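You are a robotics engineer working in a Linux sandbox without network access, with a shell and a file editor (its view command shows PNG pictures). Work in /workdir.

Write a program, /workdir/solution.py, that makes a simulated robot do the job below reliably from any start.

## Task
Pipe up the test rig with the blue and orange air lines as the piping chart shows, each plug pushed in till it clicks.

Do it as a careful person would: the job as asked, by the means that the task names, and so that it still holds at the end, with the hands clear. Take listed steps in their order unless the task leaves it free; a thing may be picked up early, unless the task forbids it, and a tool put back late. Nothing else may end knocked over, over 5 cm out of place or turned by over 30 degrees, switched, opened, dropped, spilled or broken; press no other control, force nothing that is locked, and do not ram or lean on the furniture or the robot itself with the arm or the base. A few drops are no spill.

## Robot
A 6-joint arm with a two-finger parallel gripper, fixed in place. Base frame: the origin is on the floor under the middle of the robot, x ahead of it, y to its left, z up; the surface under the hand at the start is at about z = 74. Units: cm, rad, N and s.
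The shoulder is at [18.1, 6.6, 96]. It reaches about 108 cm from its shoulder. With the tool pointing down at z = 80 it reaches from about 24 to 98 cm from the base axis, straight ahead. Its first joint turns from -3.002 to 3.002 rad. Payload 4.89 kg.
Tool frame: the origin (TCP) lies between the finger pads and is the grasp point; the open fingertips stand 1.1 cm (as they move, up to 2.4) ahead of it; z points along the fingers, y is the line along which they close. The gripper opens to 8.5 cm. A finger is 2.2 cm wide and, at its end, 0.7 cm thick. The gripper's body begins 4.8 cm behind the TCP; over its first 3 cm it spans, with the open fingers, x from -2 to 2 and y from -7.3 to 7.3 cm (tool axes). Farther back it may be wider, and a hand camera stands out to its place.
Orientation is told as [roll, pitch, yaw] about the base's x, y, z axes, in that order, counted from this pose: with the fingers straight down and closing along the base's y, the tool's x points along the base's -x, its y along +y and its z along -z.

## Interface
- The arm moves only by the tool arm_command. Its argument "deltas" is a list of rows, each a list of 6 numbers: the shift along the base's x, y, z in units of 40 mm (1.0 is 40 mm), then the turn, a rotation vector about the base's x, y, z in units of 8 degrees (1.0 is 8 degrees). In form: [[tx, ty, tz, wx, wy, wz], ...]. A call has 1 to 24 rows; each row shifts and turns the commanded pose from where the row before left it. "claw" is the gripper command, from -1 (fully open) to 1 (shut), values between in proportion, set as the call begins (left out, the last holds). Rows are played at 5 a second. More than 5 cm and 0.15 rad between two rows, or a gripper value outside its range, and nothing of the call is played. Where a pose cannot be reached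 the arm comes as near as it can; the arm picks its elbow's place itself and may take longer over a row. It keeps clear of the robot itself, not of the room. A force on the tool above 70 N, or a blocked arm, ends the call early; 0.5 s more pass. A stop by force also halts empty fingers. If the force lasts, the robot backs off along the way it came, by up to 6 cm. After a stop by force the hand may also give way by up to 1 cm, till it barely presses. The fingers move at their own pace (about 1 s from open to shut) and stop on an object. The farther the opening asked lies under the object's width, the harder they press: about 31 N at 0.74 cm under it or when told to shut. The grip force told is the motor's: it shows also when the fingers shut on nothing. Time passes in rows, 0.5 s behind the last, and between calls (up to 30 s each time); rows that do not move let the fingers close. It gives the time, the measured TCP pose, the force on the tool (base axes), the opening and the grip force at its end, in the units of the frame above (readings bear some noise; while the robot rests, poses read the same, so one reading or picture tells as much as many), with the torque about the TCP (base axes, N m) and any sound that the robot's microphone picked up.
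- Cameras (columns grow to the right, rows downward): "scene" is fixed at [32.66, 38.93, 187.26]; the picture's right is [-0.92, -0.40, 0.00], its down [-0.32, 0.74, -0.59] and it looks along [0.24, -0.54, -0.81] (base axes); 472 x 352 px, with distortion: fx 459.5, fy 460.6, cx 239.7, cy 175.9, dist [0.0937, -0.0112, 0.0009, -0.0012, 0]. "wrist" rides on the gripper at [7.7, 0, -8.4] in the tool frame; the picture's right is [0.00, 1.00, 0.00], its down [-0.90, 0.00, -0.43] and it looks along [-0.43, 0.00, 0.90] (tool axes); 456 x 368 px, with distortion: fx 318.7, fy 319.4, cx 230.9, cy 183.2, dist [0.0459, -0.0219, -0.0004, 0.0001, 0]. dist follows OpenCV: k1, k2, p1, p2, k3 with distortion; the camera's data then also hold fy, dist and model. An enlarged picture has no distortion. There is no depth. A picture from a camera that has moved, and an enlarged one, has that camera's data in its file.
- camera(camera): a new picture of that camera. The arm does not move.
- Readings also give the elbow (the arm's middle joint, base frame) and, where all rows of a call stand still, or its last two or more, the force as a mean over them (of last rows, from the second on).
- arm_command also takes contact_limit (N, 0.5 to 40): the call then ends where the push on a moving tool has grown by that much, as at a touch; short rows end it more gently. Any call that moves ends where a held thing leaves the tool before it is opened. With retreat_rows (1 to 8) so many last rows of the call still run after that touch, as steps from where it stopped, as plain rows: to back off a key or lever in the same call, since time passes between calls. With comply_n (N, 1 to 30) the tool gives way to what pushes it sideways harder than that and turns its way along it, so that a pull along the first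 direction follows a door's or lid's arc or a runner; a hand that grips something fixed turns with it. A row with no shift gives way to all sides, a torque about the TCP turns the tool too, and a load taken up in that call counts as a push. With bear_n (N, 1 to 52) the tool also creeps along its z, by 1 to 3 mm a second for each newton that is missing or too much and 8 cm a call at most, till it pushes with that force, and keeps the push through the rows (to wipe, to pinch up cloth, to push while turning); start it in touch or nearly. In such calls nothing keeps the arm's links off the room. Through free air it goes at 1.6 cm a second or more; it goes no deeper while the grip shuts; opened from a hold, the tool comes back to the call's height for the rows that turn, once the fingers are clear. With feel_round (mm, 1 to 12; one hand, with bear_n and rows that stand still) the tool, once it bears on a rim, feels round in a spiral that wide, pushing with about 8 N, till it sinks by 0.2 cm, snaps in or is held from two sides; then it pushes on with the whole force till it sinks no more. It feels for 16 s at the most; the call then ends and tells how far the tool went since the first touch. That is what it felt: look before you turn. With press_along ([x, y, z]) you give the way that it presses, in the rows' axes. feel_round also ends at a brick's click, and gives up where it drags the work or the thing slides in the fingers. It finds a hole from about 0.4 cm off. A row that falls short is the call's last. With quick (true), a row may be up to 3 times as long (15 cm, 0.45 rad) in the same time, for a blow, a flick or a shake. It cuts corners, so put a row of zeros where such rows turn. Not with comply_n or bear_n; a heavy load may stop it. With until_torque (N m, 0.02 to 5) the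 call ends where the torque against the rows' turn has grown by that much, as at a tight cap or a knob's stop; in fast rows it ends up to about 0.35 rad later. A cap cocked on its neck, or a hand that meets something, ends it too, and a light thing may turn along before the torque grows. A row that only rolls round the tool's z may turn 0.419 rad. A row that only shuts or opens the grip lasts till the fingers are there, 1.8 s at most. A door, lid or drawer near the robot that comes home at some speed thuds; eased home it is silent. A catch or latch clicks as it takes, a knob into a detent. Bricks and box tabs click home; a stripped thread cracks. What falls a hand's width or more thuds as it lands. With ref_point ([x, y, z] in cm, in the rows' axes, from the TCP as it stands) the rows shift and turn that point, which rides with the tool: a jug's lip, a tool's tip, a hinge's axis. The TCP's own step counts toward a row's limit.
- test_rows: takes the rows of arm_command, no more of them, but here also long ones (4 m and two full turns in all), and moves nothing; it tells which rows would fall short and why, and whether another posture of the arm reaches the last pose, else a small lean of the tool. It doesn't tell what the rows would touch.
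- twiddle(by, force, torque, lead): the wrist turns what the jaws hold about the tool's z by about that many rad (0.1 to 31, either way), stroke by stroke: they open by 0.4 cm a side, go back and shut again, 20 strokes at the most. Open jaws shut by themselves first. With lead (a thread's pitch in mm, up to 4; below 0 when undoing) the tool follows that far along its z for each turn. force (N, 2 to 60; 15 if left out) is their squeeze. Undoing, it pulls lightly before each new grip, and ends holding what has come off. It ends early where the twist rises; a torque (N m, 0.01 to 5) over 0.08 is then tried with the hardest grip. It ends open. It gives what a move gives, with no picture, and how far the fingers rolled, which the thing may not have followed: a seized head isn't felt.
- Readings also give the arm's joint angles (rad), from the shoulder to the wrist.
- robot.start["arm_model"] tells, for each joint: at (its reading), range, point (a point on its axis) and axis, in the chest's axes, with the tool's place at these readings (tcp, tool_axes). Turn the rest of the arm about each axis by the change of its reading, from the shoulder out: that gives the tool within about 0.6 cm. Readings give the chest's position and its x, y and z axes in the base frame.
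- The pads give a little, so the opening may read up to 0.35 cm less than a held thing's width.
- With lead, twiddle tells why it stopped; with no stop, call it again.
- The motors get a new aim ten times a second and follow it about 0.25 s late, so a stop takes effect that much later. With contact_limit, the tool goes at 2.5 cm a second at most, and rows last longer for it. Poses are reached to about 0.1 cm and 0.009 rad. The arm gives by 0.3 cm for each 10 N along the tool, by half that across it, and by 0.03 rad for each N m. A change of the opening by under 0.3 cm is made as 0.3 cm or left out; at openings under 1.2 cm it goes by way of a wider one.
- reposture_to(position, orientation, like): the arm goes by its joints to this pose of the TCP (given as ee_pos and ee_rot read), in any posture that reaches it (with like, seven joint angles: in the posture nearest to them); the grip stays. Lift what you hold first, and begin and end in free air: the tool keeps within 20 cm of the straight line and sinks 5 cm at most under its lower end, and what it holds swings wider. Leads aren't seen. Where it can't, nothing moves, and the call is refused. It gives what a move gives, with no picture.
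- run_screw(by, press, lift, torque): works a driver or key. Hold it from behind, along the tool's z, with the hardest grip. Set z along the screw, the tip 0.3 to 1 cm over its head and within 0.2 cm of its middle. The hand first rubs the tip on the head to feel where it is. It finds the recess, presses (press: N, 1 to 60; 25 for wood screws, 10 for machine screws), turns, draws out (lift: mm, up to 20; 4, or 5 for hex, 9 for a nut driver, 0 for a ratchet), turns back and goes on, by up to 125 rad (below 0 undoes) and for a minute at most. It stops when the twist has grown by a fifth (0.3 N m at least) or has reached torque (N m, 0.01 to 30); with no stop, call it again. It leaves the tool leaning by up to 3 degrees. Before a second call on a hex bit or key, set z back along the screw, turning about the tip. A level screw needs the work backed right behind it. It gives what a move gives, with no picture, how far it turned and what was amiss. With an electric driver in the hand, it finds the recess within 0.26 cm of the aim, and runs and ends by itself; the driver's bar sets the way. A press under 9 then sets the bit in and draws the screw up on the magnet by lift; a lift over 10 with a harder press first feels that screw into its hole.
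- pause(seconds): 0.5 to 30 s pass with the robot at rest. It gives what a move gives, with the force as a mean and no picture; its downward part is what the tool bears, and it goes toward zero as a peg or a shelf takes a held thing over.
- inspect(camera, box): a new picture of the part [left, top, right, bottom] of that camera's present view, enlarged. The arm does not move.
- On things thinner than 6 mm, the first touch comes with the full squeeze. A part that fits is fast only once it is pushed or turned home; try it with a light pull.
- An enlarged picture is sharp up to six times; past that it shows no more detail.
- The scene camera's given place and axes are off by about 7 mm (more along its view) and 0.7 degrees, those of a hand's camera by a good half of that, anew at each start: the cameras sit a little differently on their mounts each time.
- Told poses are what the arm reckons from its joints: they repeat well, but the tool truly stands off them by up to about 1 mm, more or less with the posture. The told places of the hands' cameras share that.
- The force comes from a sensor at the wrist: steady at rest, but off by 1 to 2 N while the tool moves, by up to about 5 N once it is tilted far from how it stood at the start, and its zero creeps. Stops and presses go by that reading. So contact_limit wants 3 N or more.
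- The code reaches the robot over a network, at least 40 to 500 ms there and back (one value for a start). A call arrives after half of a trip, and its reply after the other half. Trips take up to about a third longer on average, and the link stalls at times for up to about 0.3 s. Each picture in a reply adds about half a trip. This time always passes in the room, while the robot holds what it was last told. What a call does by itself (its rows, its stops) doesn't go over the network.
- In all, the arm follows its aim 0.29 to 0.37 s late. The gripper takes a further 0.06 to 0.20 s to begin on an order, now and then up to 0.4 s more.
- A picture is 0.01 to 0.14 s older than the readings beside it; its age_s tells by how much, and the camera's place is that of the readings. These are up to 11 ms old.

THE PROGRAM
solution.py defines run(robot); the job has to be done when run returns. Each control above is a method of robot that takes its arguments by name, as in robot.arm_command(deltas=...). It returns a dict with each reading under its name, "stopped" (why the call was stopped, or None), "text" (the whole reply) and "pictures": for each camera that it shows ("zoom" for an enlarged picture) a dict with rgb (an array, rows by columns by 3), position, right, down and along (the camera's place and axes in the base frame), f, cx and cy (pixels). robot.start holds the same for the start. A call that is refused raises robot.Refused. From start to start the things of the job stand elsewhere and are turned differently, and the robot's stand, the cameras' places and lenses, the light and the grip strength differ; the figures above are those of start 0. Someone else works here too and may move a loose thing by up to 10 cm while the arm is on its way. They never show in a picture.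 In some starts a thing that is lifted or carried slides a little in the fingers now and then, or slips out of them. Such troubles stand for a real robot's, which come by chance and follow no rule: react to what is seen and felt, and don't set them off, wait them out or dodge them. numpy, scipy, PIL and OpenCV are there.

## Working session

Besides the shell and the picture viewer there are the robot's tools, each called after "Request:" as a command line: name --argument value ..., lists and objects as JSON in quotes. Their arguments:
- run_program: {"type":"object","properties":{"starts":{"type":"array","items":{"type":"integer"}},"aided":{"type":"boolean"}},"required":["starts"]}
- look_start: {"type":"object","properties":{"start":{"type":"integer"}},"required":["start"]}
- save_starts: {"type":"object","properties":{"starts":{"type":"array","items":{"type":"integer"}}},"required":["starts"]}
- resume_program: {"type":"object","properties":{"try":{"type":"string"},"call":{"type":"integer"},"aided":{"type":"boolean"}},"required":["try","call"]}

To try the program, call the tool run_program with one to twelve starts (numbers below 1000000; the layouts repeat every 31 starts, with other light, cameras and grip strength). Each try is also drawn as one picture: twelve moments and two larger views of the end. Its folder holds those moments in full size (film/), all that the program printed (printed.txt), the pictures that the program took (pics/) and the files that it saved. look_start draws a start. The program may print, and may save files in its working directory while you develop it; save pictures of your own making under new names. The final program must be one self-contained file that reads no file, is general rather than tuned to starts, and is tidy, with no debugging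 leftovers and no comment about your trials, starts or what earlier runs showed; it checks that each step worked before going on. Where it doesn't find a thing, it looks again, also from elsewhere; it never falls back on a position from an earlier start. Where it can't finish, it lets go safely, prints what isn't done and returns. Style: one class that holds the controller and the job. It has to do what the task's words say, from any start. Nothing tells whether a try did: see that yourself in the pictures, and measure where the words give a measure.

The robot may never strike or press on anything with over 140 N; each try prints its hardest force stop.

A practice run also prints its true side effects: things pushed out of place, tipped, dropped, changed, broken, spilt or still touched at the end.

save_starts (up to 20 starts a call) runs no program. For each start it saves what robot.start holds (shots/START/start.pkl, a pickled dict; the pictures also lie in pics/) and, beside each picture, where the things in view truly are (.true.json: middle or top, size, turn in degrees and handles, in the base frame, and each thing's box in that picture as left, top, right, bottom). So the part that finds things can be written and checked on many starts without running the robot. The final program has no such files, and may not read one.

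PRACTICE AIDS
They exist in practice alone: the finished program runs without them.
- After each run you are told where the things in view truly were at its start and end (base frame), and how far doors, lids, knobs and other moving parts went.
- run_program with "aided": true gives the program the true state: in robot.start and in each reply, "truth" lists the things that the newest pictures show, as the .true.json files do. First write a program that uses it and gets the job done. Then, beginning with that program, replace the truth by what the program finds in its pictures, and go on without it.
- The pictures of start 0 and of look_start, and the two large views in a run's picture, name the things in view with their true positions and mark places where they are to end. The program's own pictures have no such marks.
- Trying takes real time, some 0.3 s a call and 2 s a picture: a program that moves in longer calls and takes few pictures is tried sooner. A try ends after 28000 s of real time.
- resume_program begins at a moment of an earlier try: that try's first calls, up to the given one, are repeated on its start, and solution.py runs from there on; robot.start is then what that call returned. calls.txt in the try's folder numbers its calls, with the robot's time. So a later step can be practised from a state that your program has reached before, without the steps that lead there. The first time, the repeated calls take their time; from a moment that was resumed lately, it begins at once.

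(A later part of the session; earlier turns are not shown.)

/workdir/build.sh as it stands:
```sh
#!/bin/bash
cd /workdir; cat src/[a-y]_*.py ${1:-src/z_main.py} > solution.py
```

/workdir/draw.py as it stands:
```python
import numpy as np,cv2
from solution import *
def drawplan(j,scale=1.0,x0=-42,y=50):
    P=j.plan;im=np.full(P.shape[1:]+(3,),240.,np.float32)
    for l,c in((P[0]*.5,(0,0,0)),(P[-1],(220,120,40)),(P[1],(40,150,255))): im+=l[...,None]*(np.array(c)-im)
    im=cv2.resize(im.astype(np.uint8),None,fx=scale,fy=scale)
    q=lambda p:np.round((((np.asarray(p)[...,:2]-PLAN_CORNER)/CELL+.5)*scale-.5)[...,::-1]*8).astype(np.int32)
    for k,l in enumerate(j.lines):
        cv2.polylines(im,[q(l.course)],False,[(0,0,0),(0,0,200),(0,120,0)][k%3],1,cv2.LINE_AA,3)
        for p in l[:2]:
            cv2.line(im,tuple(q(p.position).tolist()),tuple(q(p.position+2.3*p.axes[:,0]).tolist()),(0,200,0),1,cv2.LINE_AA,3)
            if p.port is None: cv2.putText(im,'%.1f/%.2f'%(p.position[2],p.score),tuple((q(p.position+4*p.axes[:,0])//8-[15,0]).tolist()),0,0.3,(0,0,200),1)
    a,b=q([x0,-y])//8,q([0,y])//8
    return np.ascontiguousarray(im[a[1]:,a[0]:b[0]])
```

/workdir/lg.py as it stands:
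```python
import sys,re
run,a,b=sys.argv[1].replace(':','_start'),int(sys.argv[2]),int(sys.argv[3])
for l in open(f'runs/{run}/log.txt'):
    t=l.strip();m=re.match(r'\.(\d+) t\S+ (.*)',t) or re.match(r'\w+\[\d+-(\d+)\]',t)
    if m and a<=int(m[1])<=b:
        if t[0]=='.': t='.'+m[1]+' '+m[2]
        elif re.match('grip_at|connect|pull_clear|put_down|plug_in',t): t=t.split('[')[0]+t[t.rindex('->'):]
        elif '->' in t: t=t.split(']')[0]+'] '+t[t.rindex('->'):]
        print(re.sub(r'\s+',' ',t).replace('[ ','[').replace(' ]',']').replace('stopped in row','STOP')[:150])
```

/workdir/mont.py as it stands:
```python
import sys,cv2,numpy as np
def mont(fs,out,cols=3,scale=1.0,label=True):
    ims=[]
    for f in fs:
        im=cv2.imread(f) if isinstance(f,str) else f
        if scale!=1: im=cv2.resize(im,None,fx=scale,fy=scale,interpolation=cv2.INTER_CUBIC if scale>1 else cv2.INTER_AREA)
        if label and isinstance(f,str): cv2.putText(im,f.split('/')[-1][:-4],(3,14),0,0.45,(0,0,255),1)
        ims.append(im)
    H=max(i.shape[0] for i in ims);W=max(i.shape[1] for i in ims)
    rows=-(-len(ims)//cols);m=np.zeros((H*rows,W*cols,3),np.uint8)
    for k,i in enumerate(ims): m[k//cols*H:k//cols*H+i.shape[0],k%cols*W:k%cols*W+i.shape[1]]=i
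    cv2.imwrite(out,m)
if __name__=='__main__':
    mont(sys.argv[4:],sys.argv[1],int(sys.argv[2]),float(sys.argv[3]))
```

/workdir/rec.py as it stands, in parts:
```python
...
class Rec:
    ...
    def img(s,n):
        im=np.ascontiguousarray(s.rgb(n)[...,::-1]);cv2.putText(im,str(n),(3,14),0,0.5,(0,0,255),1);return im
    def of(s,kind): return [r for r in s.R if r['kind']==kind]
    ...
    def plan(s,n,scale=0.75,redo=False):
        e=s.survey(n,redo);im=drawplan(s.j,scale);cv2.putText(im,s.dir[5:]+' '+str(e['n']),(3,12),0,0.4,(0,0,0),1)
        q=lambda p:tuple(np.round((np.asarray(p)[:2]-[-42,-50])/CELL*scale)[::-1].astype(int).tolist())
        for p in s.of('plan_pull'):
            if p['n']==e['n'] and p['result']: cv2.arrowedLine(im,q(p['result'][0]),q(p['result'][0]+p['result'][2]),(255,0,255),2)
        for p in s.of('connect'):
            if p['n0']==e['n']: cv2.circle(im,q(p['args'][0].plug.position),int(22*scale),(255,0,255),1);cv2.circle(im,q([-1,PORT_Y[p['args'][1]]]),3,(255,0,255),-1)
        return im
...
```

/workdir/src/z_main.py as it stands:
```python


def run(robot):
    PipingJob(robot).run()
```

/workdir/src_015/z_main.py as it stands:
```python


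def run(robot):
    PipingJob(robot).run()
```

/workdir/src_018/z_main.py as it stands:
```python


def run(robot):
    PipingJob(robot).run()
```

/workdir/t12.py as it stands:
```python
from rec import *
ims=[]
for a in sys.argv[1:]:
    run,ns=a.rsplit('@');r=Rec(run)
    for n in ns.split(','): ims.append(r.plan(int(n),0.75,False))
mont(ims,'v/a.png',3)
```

Request:
run_program --starts '[100,101,102,103,104,105,106,107,108,109,110,113]' --aided false

```text
start 100: the program ran to its end; ended at 943 s after 467 calls; force stops 0; side effects: none; picture: runs/026_start100/film.png
truly, at the start (base frame, cm): blue air line middle [67.4, -25.9, 74.3]; blue line plug middle [80.1, -29.5, 74.7], turned -119.0 degrees; blue line plug middle [76.8, -34.1, 74.7], turned -112.0 degrees; orange air line middle [64.5, -22.4, 74.5]; orange line plug middle [75.6, -16.8, 74.7], turned -82.0 degrees; orange line plug middle [77.7, -22.0, 74.7], turned -75.0 degrees; blue air line middle [65.9, 3.0, 74.3]; blue line plug middle [78.4, 5.9, 74.7], turned -89.0 degrees; blue line plug middle [78.5, 0.3, 74.7], turned -89.0 degrees; orange air line middle [57.5, -11.3, 74.3]; orange line plug middle [69.8, -7.4, 74.7], turned -85.0 degrees; orange line plug middle [70.3, -12.9, 74.7], turned -85.0 degrees; blue air line middle [56.4, -53.8, 74.3]; blue line plug middle [68.9, -50.8, 74.7], turned -89.0 degrees; blue line plug middle [69.0, -56.4, 74.7], turned -89.0 degrees; orange air line middle [66.6, -48.6, 74.3]
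truly, at the end (base frame, cm): blue air line middle [74.1, -27.5, 76.1]; blue line plug middle [83.5, -11.9, 78.2], turned -90.0 degrees; blue line plug middle [83.6, -41.9, 78.2], turned -90.0 degrees; orange air line middle [73.9, -30.6, 76.2]; orange line plug middle [83.5, -16.1, 78.2], turned -90.0 degrees; orange line plug middle [83.6, -46.1, 78.2], turned -90.0 degrees; blue air line middle [72.1, -10.2, 76.1]; blue line plug middle [83.5, 0.6, 78.2], turned -90.0 degrees; blue line plug middle [83.5, -20.9, 78.2], turned -90.0 degrees; orange air line middle [72.2, -14.4, 76.0]; orange line plug middle [83.5, -3.6, 78.2], turned -90.0 degrees; orange line plug middle [83.6, -25.1, 78.2], turned -90.0 degrees; blue air line middle [72.9, -43.0, 76.1]; blue line plug middle [83.5, -29.9, 78.1], turned -90.0 degrees; blue line plug middle [83.6, -55.9, 78.2], turned -90.0 degrees; orange air line middle [74.2, -38.2, 76.2]
seated 12 calls 467 sim 942.6 real 1426

start 101: the program ran to its end; ended at 1040 s after 499 calls; force stops 0; side effects: none; picture: runs/026_start101/film.png
truly, at the start (base frame, cm): blue air line middle [48.5, -21.0, 74.3]; blue line plug middle [61.4, -19.8, 74.7], turned -97.0 degrees; blue line plug middle [60.6, -25.4, 74.7], turned -97.0 degrees; orange air line middle [52.3, -12.8, 74.3]; orange line plug middle [64.5, -8.8, 74.7], turned -85.0 degrees; orange line plug middle [65.0, -14.4, 74.7], turned -85.0 degrees; blue air line middle [51.1, 19.1, 74.3]; blue line plug middle [63.7, 16.1, 74.7], turned -116.0 degrees; blue line plug middle [61.2, 11.1, 74.7], turned -116.0 degrees; orange air line middle [57.8, 7.1, 74.3]; orange line plug middle [70.4, 4.2, 74.7], turned -115.0 degrees; orange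 line plug middle [68.0, -0.8, 74.7], turned -115.0 degrees; blue air line middle [48.3, -50.0, 74.3]; blue line plug middle [59.4, -43.3, 74.7], turned -71.0 degrees; blue line plug middle [61.2, -48.6, 74.7], turned -71.0 degrees; orange air line middle [53.9, -31.5, 74.3]
truly, at the end (base frame, cm): blue air line middle [63.8, -16.7, 76.2]; blue line plug middle [73.5, -1.9, 78.2], turned -90.0 degrees; blue line plug middle [73.6, -31.9, 78.2], turned -90.0 degrees; orange air line middle [64.0, -21.1, 76.0]; orange line plug middle [73.6, -6.1, 78.2], turned -90.0 degrees; orange line plug middle [73.6, -36.1, 78.2], turned -90.0 degrees; blue air line middle [62.2, -0.1, 76.1]; blue line plug middle [73.6, 10.6, 78.2], turned -90.0 degrees; blue line plug middle [73.6, -10.9, 78.1], turned -90.0 degrees; orange air line middle [62.3, -4.3, 75.9]; orange line plug middle [73.6, 6.4, 78.2], turned -90.0 degrees; orange line plug middle [73.6, -15.1, 78.2], turned -90.0 degrees; blue air line middle [62.9, -33.0, 76.1]; blue line plug middle [73.6, -19.9, 78.1], turned -90.0 degrees; blue line plug middle [73.6, -45.9, 78.2], turned -90.0 degrees; orange air line middle [61.9, -33.0, 75.7]
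seated 12 calls 499 sim 1039.2 real 1512

start 102: the program ran to its end; ended at 1028 s after 484 calls; force stops 0; side effects: none; picture: runs/026_start102/film.png
truly, at the start (base frame, cm): blue air line middle [68.1, -34.9, 74.3]; blue line plug middle [80.7, -32.4, 74.7], turned -92.0 degrees; blue line plug middle [80.6, -38.0, 74.7], turned -92.0 degrees; orange air line middle [60.7, -27.6, 74.3]; orange line plug middle [72.6, -22.6, 74.7], turned -80.0 degrees; orange line plug middle [73.6, -28.1, 74.7], turned -80.0 degrees; blue air line middle [66.4, -3.1, 74.3]; blue line plug middle [79.1, -0.8, 74.7], turned -92.0 degrees; blue line plug middle [78.9, -6.4, 74.7], turned -92.0 degrees; orange air line middle [64.2, -18.8, 74.3]; orange line plug middle [75.4, -12.5, 74.7], turned -73.0 degrees; orange line plug middle [77.0, -17.9, 74.7], turned -73.0 degrees; blue air line middle [56.4, -58.1, 74.3]; blue line plug middle [69.3, -57.0, 74.7], turned -98.0 degrees; blue line plug middle [68.5, -62.6, 74.7], turned -98.0 degrees; orange air line middle [51.0, -40.8, 74.0]
truly, at the end (base frame, cm): blue air line middle [74.0, -32.6, 76.1]; blue line plug middle [83.6, -16.9, 78.2], turned -90.0 degrees; blue line plug middle [83.5, -46.9, 78.2], turned -90.0 degrees; orange air line middle [74.0, -35.5, 76.2]; orange line plug middle [83.6, -21.1, 78.2], turned -90.0 degrees; orange line plug middle [83.5, -51.1, 78.2], turned -91.0 degrees; blue air line middle [72.2, -16.1, 76.1]; blue line plug middle [83.5, -4.4, 78.2], turned -90.0 degrees; blue line plug middle [83.6, -25.9, 78.2], turned -90.0 degrees; orange air line middle [72.4, -18.4, 76.0]; orange line plug middle [83.5, -8.6, 78.2], turned -90.0 degrees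; orange line plug middle [83.6, -30.1, 78.2], turned -90.0 degrees; blue air line middle [72.9, -47.9, 76.0]; blue line plug middle [83.5, -34.9, 78.2], turned -90.0 degrees; blue line plug middle [83.6, -60.9, 78.2], turned -90.0 degrees; orange air line middle [71.8, -47.8, 76.1]
seated 12 calls 484 sim 1027.1 real 1463

start 103: the program ran to its end; ended at 1505 s after 651 calls; force stops 0; side effects: none; picture: runs/026_start103/film.png
truly, at the start (base frame, cm): blue air line middle [53.4, -37.0, 74.3]; blue line plug middle [66.2, -38.2, 74.7], turned -108.0 degrees; blue line plug middle [64.5, -43.5, 74.7], turned -108.0 degrees; orange air line middle [55.6, -28.0, 74.3]; orange line plug middle [68.4, -27.8, 74.7], turned -102.0 degrees; orange line plug middle [67.3, -33.3, 74.7], turned -102.0 degrees; blue air line middle [55.0, -12.7, 74.3]; blue line plug middle [65.3, -4.8, 74.7], turned -65.0 degrees; blue line plug middle [67.6, -10.0, 74.7], turned -65.0 degrees; orange air line middle [49.4, -18.1, 74.4]; orange line plug middle [61.7, -14.8, 74.7], turned -85.0 degrees; orange line plug middle [62.2, -20.6, 74.7], turned -91.0 degrees; blue air line middle [41.9, -61.0, 74.3]; blue line plug middle [54.6, -61.7, 74.7], turned -105.0 degrees; blue line plug middle [53.4, -67.2, 74.7], turned -108.0 degrees; orange air line middle [49.1, -56.4, 74.3]
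truly, at the end (base frame, cm): blue air line middle [63.9, -37.6, 76.2]; blue line plug middle [73.6, -21.9, 78.2], turned -90.0 degrees; blue line plug middle [73.5, -51.9, 78.2], turned -90.0 degrees; orange air line middle [64.0, -40.6, 76.2]; orange line plug middle [73.5, -26.1, 78.2], turned -90.0 degrees; orange line plug middle [73.6, -56.1, 78.2], turned -90.0 degrees; blue air line middle [62.2, -20.1, 76.0]; blue line plug middle [73.6, -9.4, 78.1], turned -90.0 degrees; blue line plug middle [73.5, -30.9, 78.2], turned -90.0 degrees; orange air line middle [62.2, -24.3, 76.2]; orange line plug middle [73.6, -13.6, 78.2], turned -90.0 degrees; orange line plug middle [73.6, -35.1, 78.2], turned -90.0 degrees; blue air line middle [63.0, -52.7, 76.3]; blue line plug middle [73.6, -39.9, 78.2], turned -90.0 degrees; blue line plug middle [73.6, -65.9, 78.2], turned -90.0 degrees; orange air line middle [61.8, -53.0, 75.8]
seated 12 calls 651 sim 1504.3 real 1985

start 104: the program ran to its end; ended at 917 s after 446 calls; force stops 0; side effects: none; picture: runs/026_start104/film.png
truly, at the start (base frame, cm): blue air line middle [62.7, -24.7, 74.3]; blue line plug middle [75.5, -24.0, 74.7], turned -99.0 degrees; blue line plug middle [74.6, -29.5, 74.7], turned -99.0 degrees; orange air line middle [72.0, -21.2, 74.3]; orange line plug middle [82.5, -20.2, 74.7], turned -69.0 degrees; orange line plug middle [84.5, -25.5, 74.7], turned -69.0 degrees; blue air line middle [66.1, 2.5, 74.5]; blue line plug middle [76.2, 9.8, 74.7], turned -70.0 degrees; blue line plug middle [79.5, 4.2, 74.7], turned -72.0 degrees; orange air line middle [64.7, 1.5, 74.3]; orange line plug middle [77.1, -1.2, 74.7], turned -119.0 degrees; orange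 line plug middle [75.0, -6.4, 74.7], turned -114.0 degrees; blue air line middle [58.0, -48.9, 74.2]; blue line plug middle [70.8, -47.2, 74.7], turned -95.0 degrees; blue line plug middle [70.3, -52.8, 74.7], turned -95.0 degrees; orange air line middle [65.3, -40.2, 74.3]
truly, at the end (base frame, cm): blue air line middle [78.8, -22.1, 76.0]; blue line plug middle [88.5, -6.9, 78.2], turned -90.0 degrees; blue line plug middle [88.5, -36.9, 78.2], turned -90.0 degrees; orange air line middle [79.4, -25.1, 76.3]; orange line plug middle [88.5, -11.1, 78.2], turned -90.0 degrees; orange line plug middle [88.5, -41.1, 78.2], turned -90.0 degrees; blue air line middle [77.2, -5.2, 76.1]; blue line plug middle [88.6, 5.6, 78.2], turned -90.0 degrees; blue line plug middle [88.5, -15.9, 78.2], turned -90.0 degrees; orange air line middle [77.2, -9.4, 76.0]; orange line plug middle [88.6, 1.4, 78.2], turned -90.0 degrees; orange line plug middle [88.5, -20.1, 78.2], turned -90.0 degrees; blue air line middle [77.9, -38.0, 76.3]; blue line plug middle [88.6, -24.9, 78.1], turned -90.0 degrees; blue line plug middle [88.6, -50.9, 78.2], turned -90.0 degrees; orange air line middle [76.8, -38.0, 75.9]
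seated 12 calls 446 sim 916.8 real 1410

start 105: the program ran to its end; ended at 1289 s after 630 calls; force stops 2, the hardest at 70 N; side effects: none; picture: runs/026_start105/film.png
truly, at the start (base frame, cm): blue air line middle [56.8, -29.5, 74.3]; blue line plug middle [69.7, -28.5, 74.7], turned -98.0 degrees; blue line plug middle [68.9, -34.1, 74.7], turned -98.0 degrees; orange air line middle [62.1, -19.9, 74.3]; orange line plug middle [75.0, -19.2, 74.7], turned -99.0 degrees; orange line plug middle [74.1, -24.7, 74.7], turned -99.0 degrees; blue air line middle [53.0, 4.6, 74.3]; blue line plug middle [65.4, 1.1, 74.7], turned -118.0 degrees; blue line plug middle [62.8, -3.8, 74.7], turned -118.0 degrees; orange air line middle [62.5, -8.1, 74.3]; orange line plug middle [73.0, -0.6, 74.7], turned -70.0 degrees; orange line plug middle [75.0, -5.9, 74.7], turned -70.0 degrees; blue air line middle [60.5, -63.8, 74.3]; blue line plug middle [70.0, -55.1, 74.7], turned -60.0 degrees; blue line plug middle [72.8, -60.0, 74.7], turned -60.0 degrees; orange air line middle [60.1, -47.2, 74.3]
truly, at the end (base frame, cm): blue air line middle [68.9, -27.6, 76.2]; blue line plug middle [78.6, -11.9, 78.2], turned -89.0 degrees; blue line plug middle [78.5, -41.9, 78.2], turned -90.0 degrees; orange air line middle [69.0, -30.5, 76.2]; orange line plug middle [78.5, -16.1, 78.2], turned -90.0 degrees; orange line plug middle [78.5, -46.1, 78.2], turned -90.0 degrees; blue air line middle [67.2, -11.2, 76.2]; blue line plug middle [78.6, 0.6, 78.2], turned -90.0 degrees; blue line plug middle [78.5, -20.9, 78.2], turned -90.0 degrees; orange air line middle [67.3, -13.6, 76.2]; orange line plug middle [78.6, -3.6, 78.2], turned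 -90.0 degrees; orange line plug middle [78.6, -25.1, 78.1], turned -90.0 degrees; blue air line middle [68.0, -43.2, 76.3]; blue line plug middle [78.5, -29.9, 78.2], turned -90.0 degrees; blue line plug middle [78.6, -55.9, 78.2], turned -90.0 degrees; orange air line middle [66.9, -43.1, 75.8]
seated 12 calls 630 sim 1288.6 real 1820

start 106: the program ran to its end; ended at 1132 s after 523 calls; force stops 0; side effects: none; picture: runs/026_start106/film.png
truly, at the start (base frame, cm): blue air line middle [71.9, -30.9, 74.3]; blue line plug middle [80.9, -21.6, 74.7], turned -56.0 degrees; blue line plug middle [83.8, -26.3, 74.7], turned -56.0 degrees; orange air line middle [69.3, -12.5, 74.3]; orange line plug middle [81.7, -9.0, 74.7], turned -87.0 degrees; orange line plug middle [82.0, -14.6, 74.7], turned -87.0 degrees; blue air line middle [61.6, 5.2, 74.3]; blue line plug middle [73.2, 10.8, 74.7], turned -77.0 degrees; blue line plug middle [74.4, 5.3, 74.7], turned -77.0 degrees; orange air line middle [72.4, -0.7, 74.3]; orange line plug middle [83.4, 6.1, 74.7], turned -71.0 degrees; orange line plug middle [85.2, 0.8, 74.7], turned -71.0 degrees; blue air line middle [60.0, -37.9, 74.3]; blue line plug middle [72.1, -41.4, 74.8], turned -118.0 degrees; blue line plug middle [70.3, -45.8, 74.7], turned -119.0 degrees; orange air line middle [72.9, -42.7, 74.3]
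truly, at the end (base frame, cm): blue air line middle [79.0, -17.6, 76.2]; blue line plug middle [88.6, -1.9, 78.2], turned -90.0 degrees; blue line plug middle [88.5, -31.9, 78.2], turned -90.0 degrees; orange air line middle [78.9, -20.3, 76.4]; orange line plug middle [88.5, -6.1, 78.2], turned -90.0 degrees; orange line plug middle [88.5, -36.1, 78.2], turned -91.0 degrees; blue air line middle [77.2, 0.0, 76.0]; blue line plug middle [88.6, 10.6, 78.2], turned -90.0 degrees; blue line plug middle [88.6, -10.9, 78.2], turned -90.0 degrees; orange air line middle [77.3, -4.2, 75.9]; orange line plug middle [88.6, 6.4, 78.2], turned -90.0 degrees; orange line plug middle [88.6, -15.1, 78.2], turned -90.0 degrees; blue air line middle [77.8, -32.9, 76.4]; blue line plug middle [88.5, -19.9, 78.1], turned -90.0 degrees; blue line plug middle [88.5, -45.9, 78.2], turned -90.0 degrees; orange air line middle [76.8, -33.2, 75.9]
seated 12 calls 523 sim 1131.5 real 1670

start 107: the program ran to its end; ended at 1083 s after 542 calls; force stops 0; side effects: none; picture: runs/026_start107/film.png
truly, at the start (base frame, cm): blue air line middle [67.3, -23.1, 74.5]; blue line plug middle [80.0, -26.3, 74.7], turned -116.0 degrees; blue line plug middle [77.0, -31.4, 74.7], turned -116.0 degrees; orange air line middle [65.2, -23.2, 74.3]; orange line plug middle [75.7, -15.7, 74.7], turned -70.0 degrees; orange line plug middle [78.0, -21.1, 74.7], turned -67.0 degrees; blue air line middle [60.3, 3.1, 74.3]; blue line plug middle [72.4, 7.5, 74.7], turned -82.0 degrees; blue line plug middle [73.2, 2.0, 74.7], turned -82.0 degrees; orange air line middle [70.1, -0.8, 74.3]; orange line plug middle [83.1, 1.7, 74.7], turned -121.0 degrees; orange line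 plug middle [80.2, -3.1, 74.7], turned -121.0 degrees; blue air line middle [61.7, -50.4, 74.3]; blue line plug middle [73.9, -46.4, 74.7], turned -84.0 degrees; blue line plug middle [74.5, -52.0, 74.7], turned -84.0 degrees; orange air line middle [71.5, -41.6, 74.3]
truly, at the end (base frame, cm): blue air line middle [78.8, -21.8, 75.9]; blue line plug middle [88.5, -6.9, 78.2], turned -88.0 degrees; blue line plug middle [88.5, -36.9, 78.2], turned -91.0 degrees; orange air line middle [79.1, -26.9, 76.3]; orange line plug middle [88.5, -11.1, 78.2], turned -89.0 degrees; orange line plug middle [88.5, -41.1, 78.2], turned -90.0 degrees; blue air line middle [77.2, -5.1, 76.1]; blue line plug middle [88.5, 5.6, 78.2], turned -90.0 degrees; blue line plug middle [88.6, -15.9, 78.1], turned -90.0 degrees; orange air line middle [77.9, -11.3, 76.0]; orange line plug middle [88.5, 1.4, 78.2], turned -90.0 degrees; orange line plug middle [88.6, -20.1, 78.2], turned -90.0 degrees; blue air line middle [78.0, -38.0, 76.2]; blue line plug middle [88.6, -24.9, 78.2], turned -90.0 degrees; blue line plug middle [88.6, -50.9, 78.2], turned -90.0 degrees; orange air line middle [76.8, -38.1, 75.8]
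seated 12 calls 542 sim 1083.1 real 1634

start 108: the program ran to its end; ended at 1156 s after 502 calls; force stops 0; side effects: none; picture: runs/026_start108/film.png
truly, at the start (base frame, cm): blue air line middle [67.7, -28.2, 74.4]; blue line plug middle [77.6, -19.8, 74.7], turned -63.0 degrees; blue line plug middle [80.0, -24.9, 74.7], turned -63.0 degrees; orange air line middle [72.5, -13.5, 74.3]; orange line plug middle [84.7, -9.2, 74.7], turned -83.0 degrees; orange line plug middle [85.3, -14.8, 74.7], turned -83.0 degrees; blue air line middle [67.0, 13.6, 74.3]; blue line plug middle [79.8, 13.9, 74.7], turned -101.0 degrees; blue line plug middle [78.8, 8.4, 74.7], turned -101.0 degrees; orange air line middle [71.8, 3.0, 74.3]; orange line plug middle [84.6, 1.7, 74.7], turned -109.0 degrees; orange line plug middle [82.8, -3.6, 74.7], turned -109.0 degrees; blue air line middle [69.4, -48.4, 74.3]; blue line plug middle [81.5, -43.9, 74.7], turned -82.0 degrees; blue line plug middle [82.3, -49.4, 74.7], turned -82.0 degrees; orange air line middle [71.3, -35.2, 74.4]
truly, at the end (base frame, cm): blue air line middle [78.9, -17.7, 76.2]; blue line plug middle [88.6, -1.9, 78.2], turned -89.0 degrees; blue line plug middle [88.5, -31.9, 78.2], turned -90.0 degrees; orange air line middle [79.0, -20.7, 76.1]; orange line plug middle [88.6, -6.1, 78.2], turned -90.0 degrees; orange line plug middle [88.5, -36.1, 78.1], turned -90.0 degrees; blue air line middle [77.1, -0.2, 76.1]; blue line plug middle [88.5, 10.6, 78.2], turned -90.0 degrees; blue line plug middle [88.5, -10.9, 78.1], turned -90.0 degrees; orange air line middle [77.2, -4.5, 75.9]; orange line plug middle [88.5, 6.4, 78.2], turned -90.0 degrees; orange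 line plug middle [88.5, -15.1, 78.2], turned -90.0 degrees; blue air line middle [78.0, -33.1, 76.2]; blue line plug middle [88.6, -19.9, 78.2], turned -90.0 degrees; blue line plug middle [88.6, -45.9, 78.2], turned -90.0 degrees; orange air line middle [76.9, -32.3, 75.8]
seated 12 calls 502 sim 1154.8 real 1692

start 109: the program ran to its end; ended at 1367 s after 628 calls; force stops 0; side effects: none; picture: runs/026_start109/film.png
truly, at the start (base frame, cm): blue air line middle [49.2, -35.5, 74.4]; blue line plug middle [59.0, -27.4, 74.7], turned -64.0 degrees; blue line plug middle [61.7, -32.2, 74.7], turned -67.0 degrees; orange air line middle [57.5, -24.5, 74.3]; orange line plug middle [68.1, -25.3, 74.7], turned -79.0 degrees; orange line plug middle [69.2, -30.8, 74.7], turned -79.0 degrees; blue air line middle [54.7, 10.1, 74.3]; blue line plug middle [66.5, 4.8, 74.7], turned -126.0 degrees; blue line plug middle [63.2, 0.3, 74.7], turned -126.0 degrees; orange air line middle [50.2, -6.6, 74.3]; orange line plug middle [63.0, -8.4, 74.7], turned -111.0 degrees; orange line plug middle [61.0, -13.6, 74.7], turned -111.0 degrees; blue air line middle [56.5, -51.9, 74.3]; blue line plug middle [68.6, -56.4, 74.7], turned -123.0 degrees; blue line plug middle [65.5, -61.1, 74.7], turned -123.0 degrees; orange air line middle [51.3, -38.6, 74.5]
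truly, at the end (base frame, cm): blue air line middle [63.8, -26.8, 76.0]; blue line plug middle [73.5, -11.9, 78.2], turned -89.0 degrees; blue line plug middle [73.5, -41.9, 78.2], turned -91.0 degrees; orange air line middle [64.6, -30.2, 76.1]; orange line plug middle [73.5, -16.1, 78.2], turned -89.0 degrees; orange line plug middle [73.5, -46.1, 78.2], turned -91.0 degrees; blue air line middle [62.2, -10.1, 76.1]; blue line plug middle [73.6, 0.6, 78.2], turned -90.0 degrees; blue line plug middle [73.5, -20.9, 78.2], turned -90.0 degrees; orange air line middle [62.2, -14.4, 76.0]; orange line plug middle [73.5, -3.6, 78.2], turned -90.0 degrees; orange line plug middle [73.6, -25.1, 78.2], turned -90.0 degrees; blue air line middle [63.0, -41.9, 76.9]; blue line plug middle [73.5, -29.9, 78.2], turned -90.0 degrees; blue line plug middle [73.5, -55.9, 78.2], turned -90.0 degrees; orange air line middle [66.1, -38.3, 77.3]
seated 12 calls 628 sim 1366.2 real 2156

start 110: the program ran to its end; ended at 1016 s after 492 calls; force stops 0; side effects: none; picture: runs/026_start110/film.png
truly, at the start (base frame, cm): blue air line middle [63.4, -23.3, 74.3]; blue line plug middle [76.1, -25.1, 74.7], turned -111.0 degrees; blue line plug middle [74.2, -30.4, 74.7], turned -110.0 degrees; orange air line middle [67.6, -12.1, 74.6]; orange line plug middle [80.0, -14.0, 74.7], turned -110.0 degrees; orange line plug middle [78.1, -19.3, 74.7], turned -109.0 degrees; blue air line middle [64.1, 3.0, 74.3]; blue line plug middle [75.4, 9.2, 74.7], turned -74.0 degrees; blue line plug middle [77.0, 3.8, 74.7], turned -74.0 degrees; orange air line middle [57.6, -13.1, 74.3]; orange line plug middle [69.9, -9.7, 74.7], turned -80.0 degrees;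 orange line plug middle [70.5, -15.4, 74.7], turned -89.0 degrees; blue air line middle [59.3, -55.9, 74.3]; blue line plug middle [69.9, -48.7, 74.7], turned -68.0 degrees; blue line plug middle [72.0, -53.9, 74.7], turned -68.0 degrees; orange air line middle [65.4, -39.2, 74.3]
truly, at the end (base frame, cm): blue air line middle [73.9, -22.5, 76.3]; blue line plug middle [83.5, -6.9, 78.2], turned -90.0 degrees; blue line plug middle [83.6, -36.9, 78.2], turned -90.0 degrees; orange air line middle [73.9, -25.2, 76.2]; orange line plug middle [83.5, -11.1, 78.2], turned -90.0 degrees; orange line plug middle [83.5, -41.1, 78.2], turned -90.0 degrees; blue air line middle [72.2, -5.2, 76.2]; blue line plug middle [83.6, 5.6, 78.2], turned -90.0 degrees; blue line plug middle [83.6, -15.9, 78.1], turned -90.0 degrees; orange air line middle [72.3, -9.0, 76.0]; orange line plug middle [83.6, 1.4, 78.2], turned -90.0 degrees; orange line plug middle [83.5, -20.1, 78.2], turned -90.0 degrees; blue air line middle [72.9, -37.9, 76.3]; blue line plug middle [83.6, -24.9, 78.2], turned -90.0 degrees; blue line plug middle [83.6, -50.9, 78.2], turned -90.0 degrees; orange air line middle [71.9, -38.0, 75.7]
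seated 12 calls 492 sim 1015.3 real 1558

start 113: the program ran to its end; ended at 1658 s after 705 calls; force stops 0; side effects: none; picture: runs/026_start113/film.png
truly, at the start (base frame, cm): blue air line middle [66.9, -23.5, 74.3]; blue line plug middle [79.8, -23.9, 74.7], turned -104.0 degrees; blue line plug middle [78.4, -29.3, 74.7], turned -104.0 degrees; orange air line middle [66.9, -12.6, 74.3]; orange line plug middle [79.8, -12.6, 74.7], turned -102.0 degrees; orange line plug middle [78.6, -18.0, 74.7], turned -102.0 degrees; blue air line middle [64.4, 1.5, 74.4]; blue line plug middle [75.7, 7.8, 74.7], turned -71.0 degrees; blue line plug middle [77.0, 2.9, 74.7], turned -70.0 degrees; orange air line middle [73.0, -4.0, 74.4]; orange line plug middle [85.6, -2.5, 74.7], turned -95.0 degrees; orange line plug middle [85.4, -8.0, 74.7], turned -94.0 degrees; blue air line middle [63.3, -46.3, 74.3]; blue line plug middle [75.7, -49.8, 74.7], turned -118.0 degrees; blue line plug middle [73.0, -54.7, 74.7], turned -118.0 degrees; orange air line middle [70.5, -35.1, 74.3]
truly, at the end (base frame, cm): blue air line middle [79.2, -22.5, 76.3]; blue line plug middle [88.6, -6.9, 78.2], turned -90.0 degrees; blue line plug middle [88.5, -36.9, 78.2], turned -90.0 degrees; orange air line middle [78.9, -25.7, 76.1]; orange line plug middle [88.5, -11.1, 78.2], turned -90.0 degrees; orange line plug middle [88.5, -41.1, 78.2], turned -91.0 degrees; blue air line middle [80.0, -9.9, 78.2]; blue line plug middle [88.5, 5.6, 78.2], turned -89.0 degrees; blue line plug middle [88.6, -15.9, 78.2], turned -90.0 degrees; orange air line middle [77.8, -11.1, 76.3]; orange line plug middle [88.6, -20.1, 78.2], turned 90.0 degrees; orange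 line plug middle [88.4, 1.4, 78.2], turned 91.0 degrees; blue air line middle [78.0, -37.8, 76.2]; blue line plug middle [88.6, -24.9, 78.1], turned -90.0 degrees; blue line plug middle [88.6, -50.9, 78.2], turned -90.0 degrees; orange air line middle [76.8, -38.0, 75.7]
seated 12 calls 705 sim 1656.8 real 2297
```

```bash
cd /workdir && ./build.sh; python3 summ.py 026 | sed -E 's/p[0-9]+@[0-9]+ \|/./g' | cut -c1-400
```

```text
== 026_start100 seated 12 calls 467 sim 942.6 real 1426
read_wiring:None . . . . . . . pull . pull . . . pull STOP.343 . pull . . . .
== 026_start101 seated 12 calls 499 sim 1039.2 real 1512
. . . . . . pull . . pull . miss@297 . . pull . . . pull . pull . .
== 026_start102 seated 12 calls 484 sim 1027.1 real 1463
read_wiring:None . . . pull . STOP.146 nopick . pull . . . . . pull . . . . . pull . .
== 026_start103 seated 12 calls 651 sim 1504.3 real 1985
. . . pull . pull . . . . pull . . pull . . pull . pull . pull STOP.389 . pull STOP.405 . pull STOP.424 . pull . STOP.462 nopick . pull . pull STOP.495 . pull . . . . .
== 026_start104 seated 12 calls 446 sim 916.8 real 1410
. pull . . . . . . . pull . . . . . pull . .
== 026_start105 seated 12 calls 630 sim 1288.6 real 1820
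. . held@98(p-0.586 s1.00) STOP.101 FAIL . . . . pull . . . . . pull . pull . pull . pull . pull . pull STOP.437 STOP.438 STOP.440 STOP.441 STOP.442 STOP.443 STOP.444 STOP.445 STOP.446 STOP.447 STOP.448 STOP.449 STOP.450 STOP.451 STOP.452 STOP.453 STOP.454 STOP.455 STOP.456 STOP.457 STOP.458 STOP.459 STOP.460 STOP.461 STOP.462 STOP.463 STOP.464 . STOP.465(HARD) STOP.468(HARD) resurvey . pull STOP.
== 026_start106 seated 12 calls 523 sim 1131.5 real 1670
. . . . . . pull . . pull . . pull . . . pull . STOP.413(other) miss@414 FAIL . pull . . pull . .
== 026_start107 seated 12 calls 542 sim 1083.1 real 1634
. . miss@109 STOP.110(other) FAIL . unplug@123 . . . pull . . pull . . pull . pull . pull . . . . . .
== 026_start108 seated 12 calls 502 sim 1154.8 real 1692
. . . . STOP.155(other) FAIL . . pull . . . pull . pull . pull . . . pull . . . .
== 026_start109 seated 12 calls 628 sim 1366.2 real 2156
. . . pull . . . . . pull . pull . miss@312 miss@320 miss@326 miss@338 miss@350 miss@361 miss@373 miss@379 miss@386 FAIL . nopick . pull . . . . pull . pull . . .
== 026_start110 seated 12 calls 492 sim 1015.3 real 1558
read_wiring:None . . . . pull . . . pull . . . . pull . . . pull . pull . .
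== 026_start113 seated 12 calls 705 sim 1656.8 real 2297
. . held@97(p-0.319 s0.95) STOP.100 FAIL . . . . . pull . . pull . pull STOP.306 . pull STOP.330 . pull STOP.347 . seen(z0.98 p0.347 s0.85) STOP.368 STOP.369 STOP.371 FAIL . pull . . held@444(p-0.414 s0.98) STOP.447 FAIL . . . pull . pull . . pull STOP.593 . pull STOP.617 . STOP.637 STOP.639 FAIL . pull . .
```

```bash
cd /workdir && python3 lg.py 026:105 432 472 | cut -c1-175 | awk 'NR<22 || NR>32'; python3 t12.py 026:105@414,433,480,500
```

```text
survey[424-433] -> None
plan_pull[433-433] -> ([-24.4 34.36 2.47], ., [-7.3 9.52 0.5])
.434 [-11.98 31.76 -28.61] [-24.4 34.49 13.45] [-0.001, 0.005, -0.518] [0.27, -0.14, -0.5] 1.49
.435 [0. -0.13 -10.98] [-24.43 34.21 2.48] [0.002, -0.002, -0.517] [0.11, -0.57, -0.14] 1.49
.436 [0. 0. 0.] [-24.43 34.21 2.49] [0.0, -0.002, -0.517] [-0.13, -0.65, 0.09] 0.31
grip_at-> True
.437 [-7.01 9.14 0.48] [-31.09 42.91 2.78] [-0.002, 0.005, -0.522] [0.1, -2.5, -3.9] 0.28 STOP 24: the force on the tool changed by as much as was ask
.438 [6.69 -8.55 0.19] [-30.91 42.76 2.84] [-0.004, 0.004, -0.522] [6.4, 0.5, -10.6] 0.28 STOP 3: the force on the tool changed by as much as was aske
.439 [0. 0. 0.] [-31. 42.7 2.58] [-0.005, 0.005, -0.52] [-0.57, -2.98, -4.85] 1.43
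.440 [0.01 0. 2.] [-31.02 42.73 2.57] [-0.005, 0.005, -0.522] [1.5, -1.8, -3.6] 1.49 STOP 2: the force on the tool changed by as much as was asked; th
.441 [0. 0. 5.13] [-31.03 42.75 2.57] [-0.007, 0.007, -0.524] [0.1, -0.8, -1.5] 1.49 STOP 2: the force on the tool changed by as much as was asked; th
.442 [0.84 2.75 -0.26] [-30.9 42.84 2.52] [-0.007, 0.002, -0.518] [-0.1, -0.3, -1.3] 1.49 STOP 2: the force on the tool changed by as much as was aske
.443 [0. 0. 5.18] [-30.93 42.78 2.57] [-0.009, 0.004, -0.518] [0.1, -0.5, -1.7] 1.49 STOP 2: the force on the tool changed by as much as was asked; th
.444 [0.75 2.79 -0.26] [-30.91 42.91 2.49] [-0.007, 0.004, -0.518] [-0.1, -0.8, -1.4] 1.49 STOP 3: the force on the tool changed by as much as was ask
.445 [0. 0. 5.21] [-30.93 42.87 2.53] [-0.009, 0.002, -0.522] [-0.2, -2.4, -2.5] 1.43 STOP 3: the force on the tool changed by as much as was asked; t
.446 [1.41 2.21 -0.25] [-30.87 42.96 2.44] [-0.007, 0.003, -0.524] [2.5, -0.7, -6.0] 1.49 STOP 3: the force on the tool changed by as much as was aske
.447 [0. 0. 5.26] [-30.91 42.85 2.51] [-0.004, 0.003, -0.518] [0.1, -1.7, -1.6] 1.49 STOP 3: the force on the tool changed by as much as was asked; th
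.448 [1.3 2.49 -0.25] [-30.86 42.94 2.43] [-0.002, 0.005, -0.518] [-0.2, -0.4, -0.3] 1.49 STOP 2: the force on the tool changed by as much as was aske
.449 [0. 0. 5.27] [-30.87 42.87 2.51] [-0.004, 0.0, -0.522] [1.5, -0.9, -1.8] 1.49 STOP 2: the force on the tool changed by as much as was asked; th
.450 [2.05 2.06 -0.25] [-30.79 43. 2.4] [0.0, 0.0, -0.52] [-0.6, -1.3, -3.1] 1.43 STOP 3: the force on the tool changed by as much as was asked; th
.451 [0. 0. 5.3] [-30.83 42.94 2.46] [-0.005, 0.002, -0.524] [-0.2, -1.7, -1.6] 1.49 STOP 2: the force on the tool changed by as much as was asked; th
.463 [0. 0. 12.] [-30.79 42.62 2.01] [-0.044, 0.005, -0.529] [-0.4, -1.8, -1.6] 5.05 STOP 2: the force on the tool changed by as much as was asked; th
.464 [0.39 2.74 -0.2] [-30.78 42.63 2.] [-0.044, 0.005, -0.529] [0.1, -1.0, -0.3] 5.08 STOP 2: the force on the tool changed by as much as was asked; 
pull_clear-> None
connect-> None
.465 [0.85 -55.29 48.1] [-30.95 42.25 1.61] [-0.045, 0.009, -0.528] [-1.8, -5.6, 0.3] 6.76 STOP 2: the force on the tool passed its limit at 70 N (the
.468 [1.04 -25.91 48.55] [-30.92 41.85 1.65] [-0.084, 0.009, -0.499] [2.0, 3.6, -4.2] 7.28 STOP 3: the force on the tool passed its limit at 70 N (the
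.471 [18.48 -39.19 40.42] [-12.5 2.67 41.98] [-0.084, 0.234, -0.007] [-0.73, -0.11, 0.39] 8.49
```

```bash
cd /workdir && grep -n "^ *\.\(437\|440\|465\) " runs/026_start105/log.txt | cut -c1-60; ls runs/026_start105/film | head -20; python3 - <<'E'
from rec import *
r=Rec('026:105');print(r.pics[466]['rig'])
sc=cv2.imread('runs/026_start105/film/'+sorted(__import__('os').listdir('runs/026_start105/film'))[0])
print(sc.shape)
ims=[r.img(n) for n in (466,467,428,429)]
mont(ims,'v/b.png',2,1.0)
E
```

```text
448:      .437 t904.2 [-7.01  9.14  0.48] [-31.09  42.91   2
451:      .440 t908.5 [0.01 0.   2.  ] [-31.02  42.73   2.57
478:      .465 t934.8 [  0.85 -55.29  48.1 ] [-30.95  42.25 
00_0s.png
01_34s.png
02_76s.png
03_147s.png
04_208s.png
05_300s.png
06_415s.png
07_580s.png
08_766s.png
09_960s.png
10_1125s.png
11_1289s.png
[ 79.81 -27.74  -0.  ]
(400, 640, 3)Traceback (most recent call last):
  File "<stdin>", line 5, in <module>
  File "/workdir/rec.py", line 24, in img
    im=np.ascontiguousarray(s.rgb(n)[...,::-1]);cv2.putText(im,str(n),(3,14),0,0.5,(0,0,255),1);return im
                            ~~~~~^^^
  File "/workdir/rec.py", line 20, in rgb
    def rgb(s,n): return cv2.imdecode(s.pics[n]['picture']['rgb'],1)
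                                      ~~~~~~^^^
KeyError: 428
```

View /workdir/runs/026_start105/film.png

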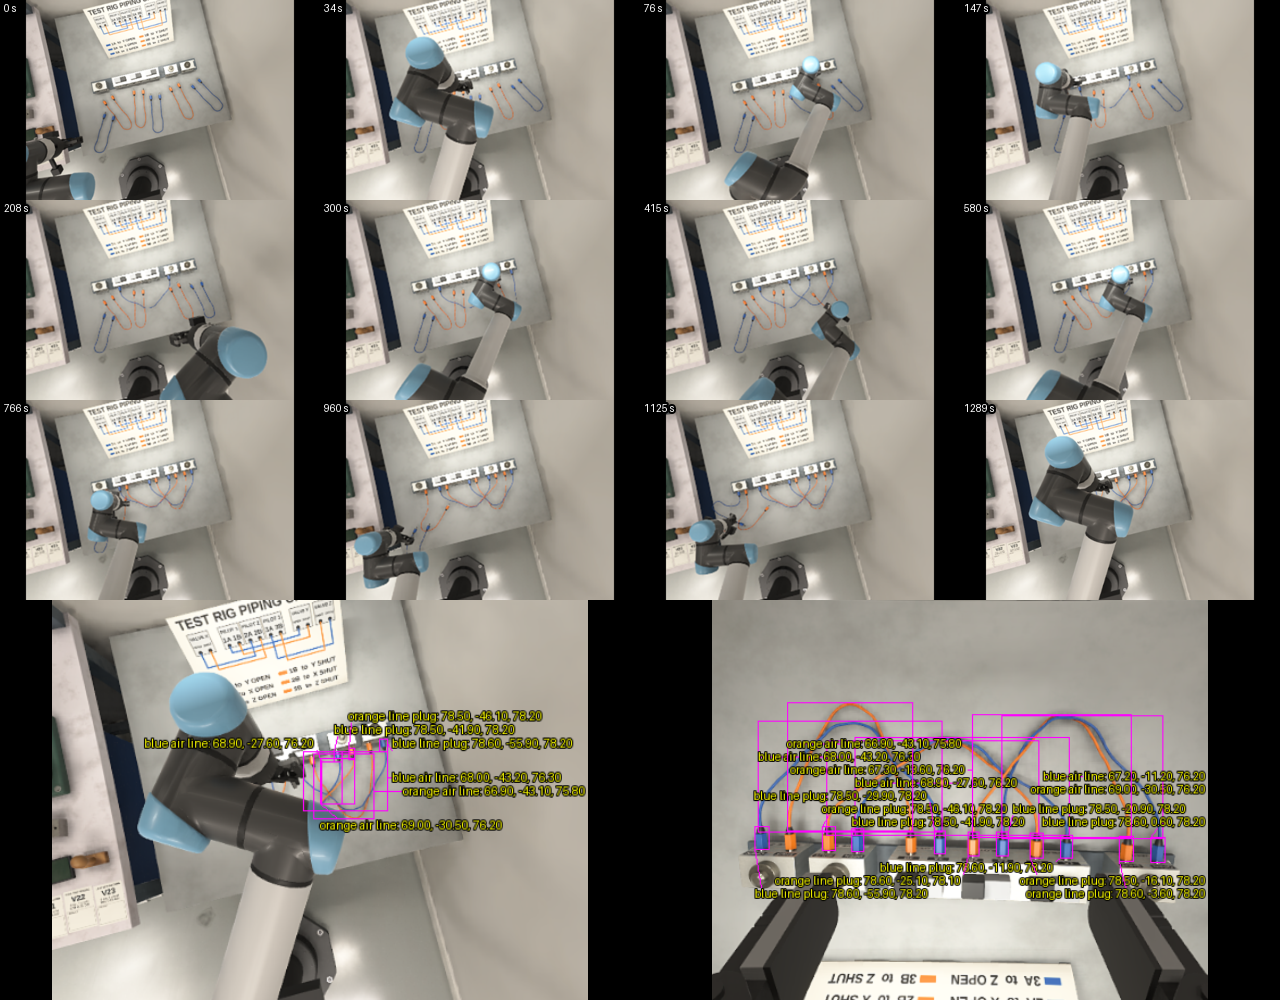

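```bash
cd /workdir && python3 - <<'E'
from rec import *
r=Rec('026:105')
ims=[r.img(n) for n in (466,467,469,470)]+[cv2.resize(r.plan(n,0.75),(456,368)) for n in (433,)]+[cv2.resize(r.plan([e['n'] for e in r.of('survey') if e['n']>440][0],0.75),(456,368))]
mont(ims,'v/b.png',3,1.0)
E
sed -n '/^ *\.471 /,/^ *\.50[0-9] /p' runs/026_start105/log.txt | grep -v "^ *\." | cut -c1-260
```

```text
survey[464-482] () -> None
   lines [['p2', 'p8'], ['p6', 'p11'], ['B-22,36,0.7', 'B-22,28,0.7'], ['p1', 'O-13,14,0.7'], ['p3', 'p9'], ['p7', 'p10']]
  examine[482-484] (<B [-21.9  36.    0.7] rpy(0.000 0.000 -0.698) s0.83>) -> <B [-21.65  35.77   0.66] rpy(0.004 0.008 -0.717) s1.00>
    grip_at[484-488] ([-22.06  36.13   2.68], ., 2.50) -> True
  pick_up[484-488] (<B [-21.65  35.77   0.66] rpy(0.004 0.008 -0.717) s1.00>, 0.00) -> <B [-0.53  0.01  1.99] rpy(0.002 0.004 -0.001) s1.00>
    measure_held[493-493] (., <B [-0.53  0.01  1.99] rpy(0.002 0.004 -0.001) s1.00>) -> <B [-0.51 -0.04  2.  ] rpy(-0.006 -0.011 -0.003) s1.00>
    measure_port[493-493] (., 0) -> [-0.3  28.27  4.2 ]
```

View /workdir/v/b.png

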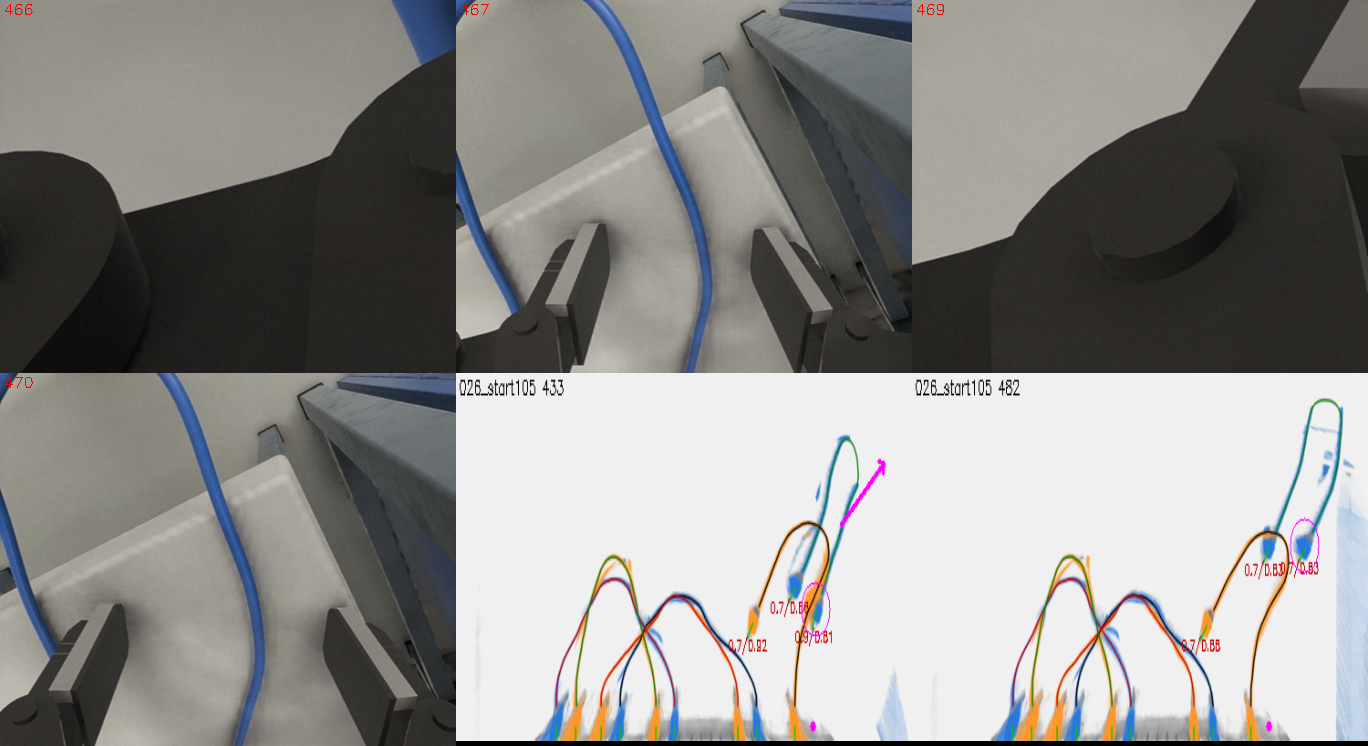

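```bash
cd /workdir && python3 - <<'E'
from rec import *
ims=[cv2.imread(glob.glob(f'shots/{n}/pics/*scene.png')[0]) for n in (12,3,8,16,20,27)]
mont(ims,'v/b.png',3,1.0)
E
```

```text
(no output)
```

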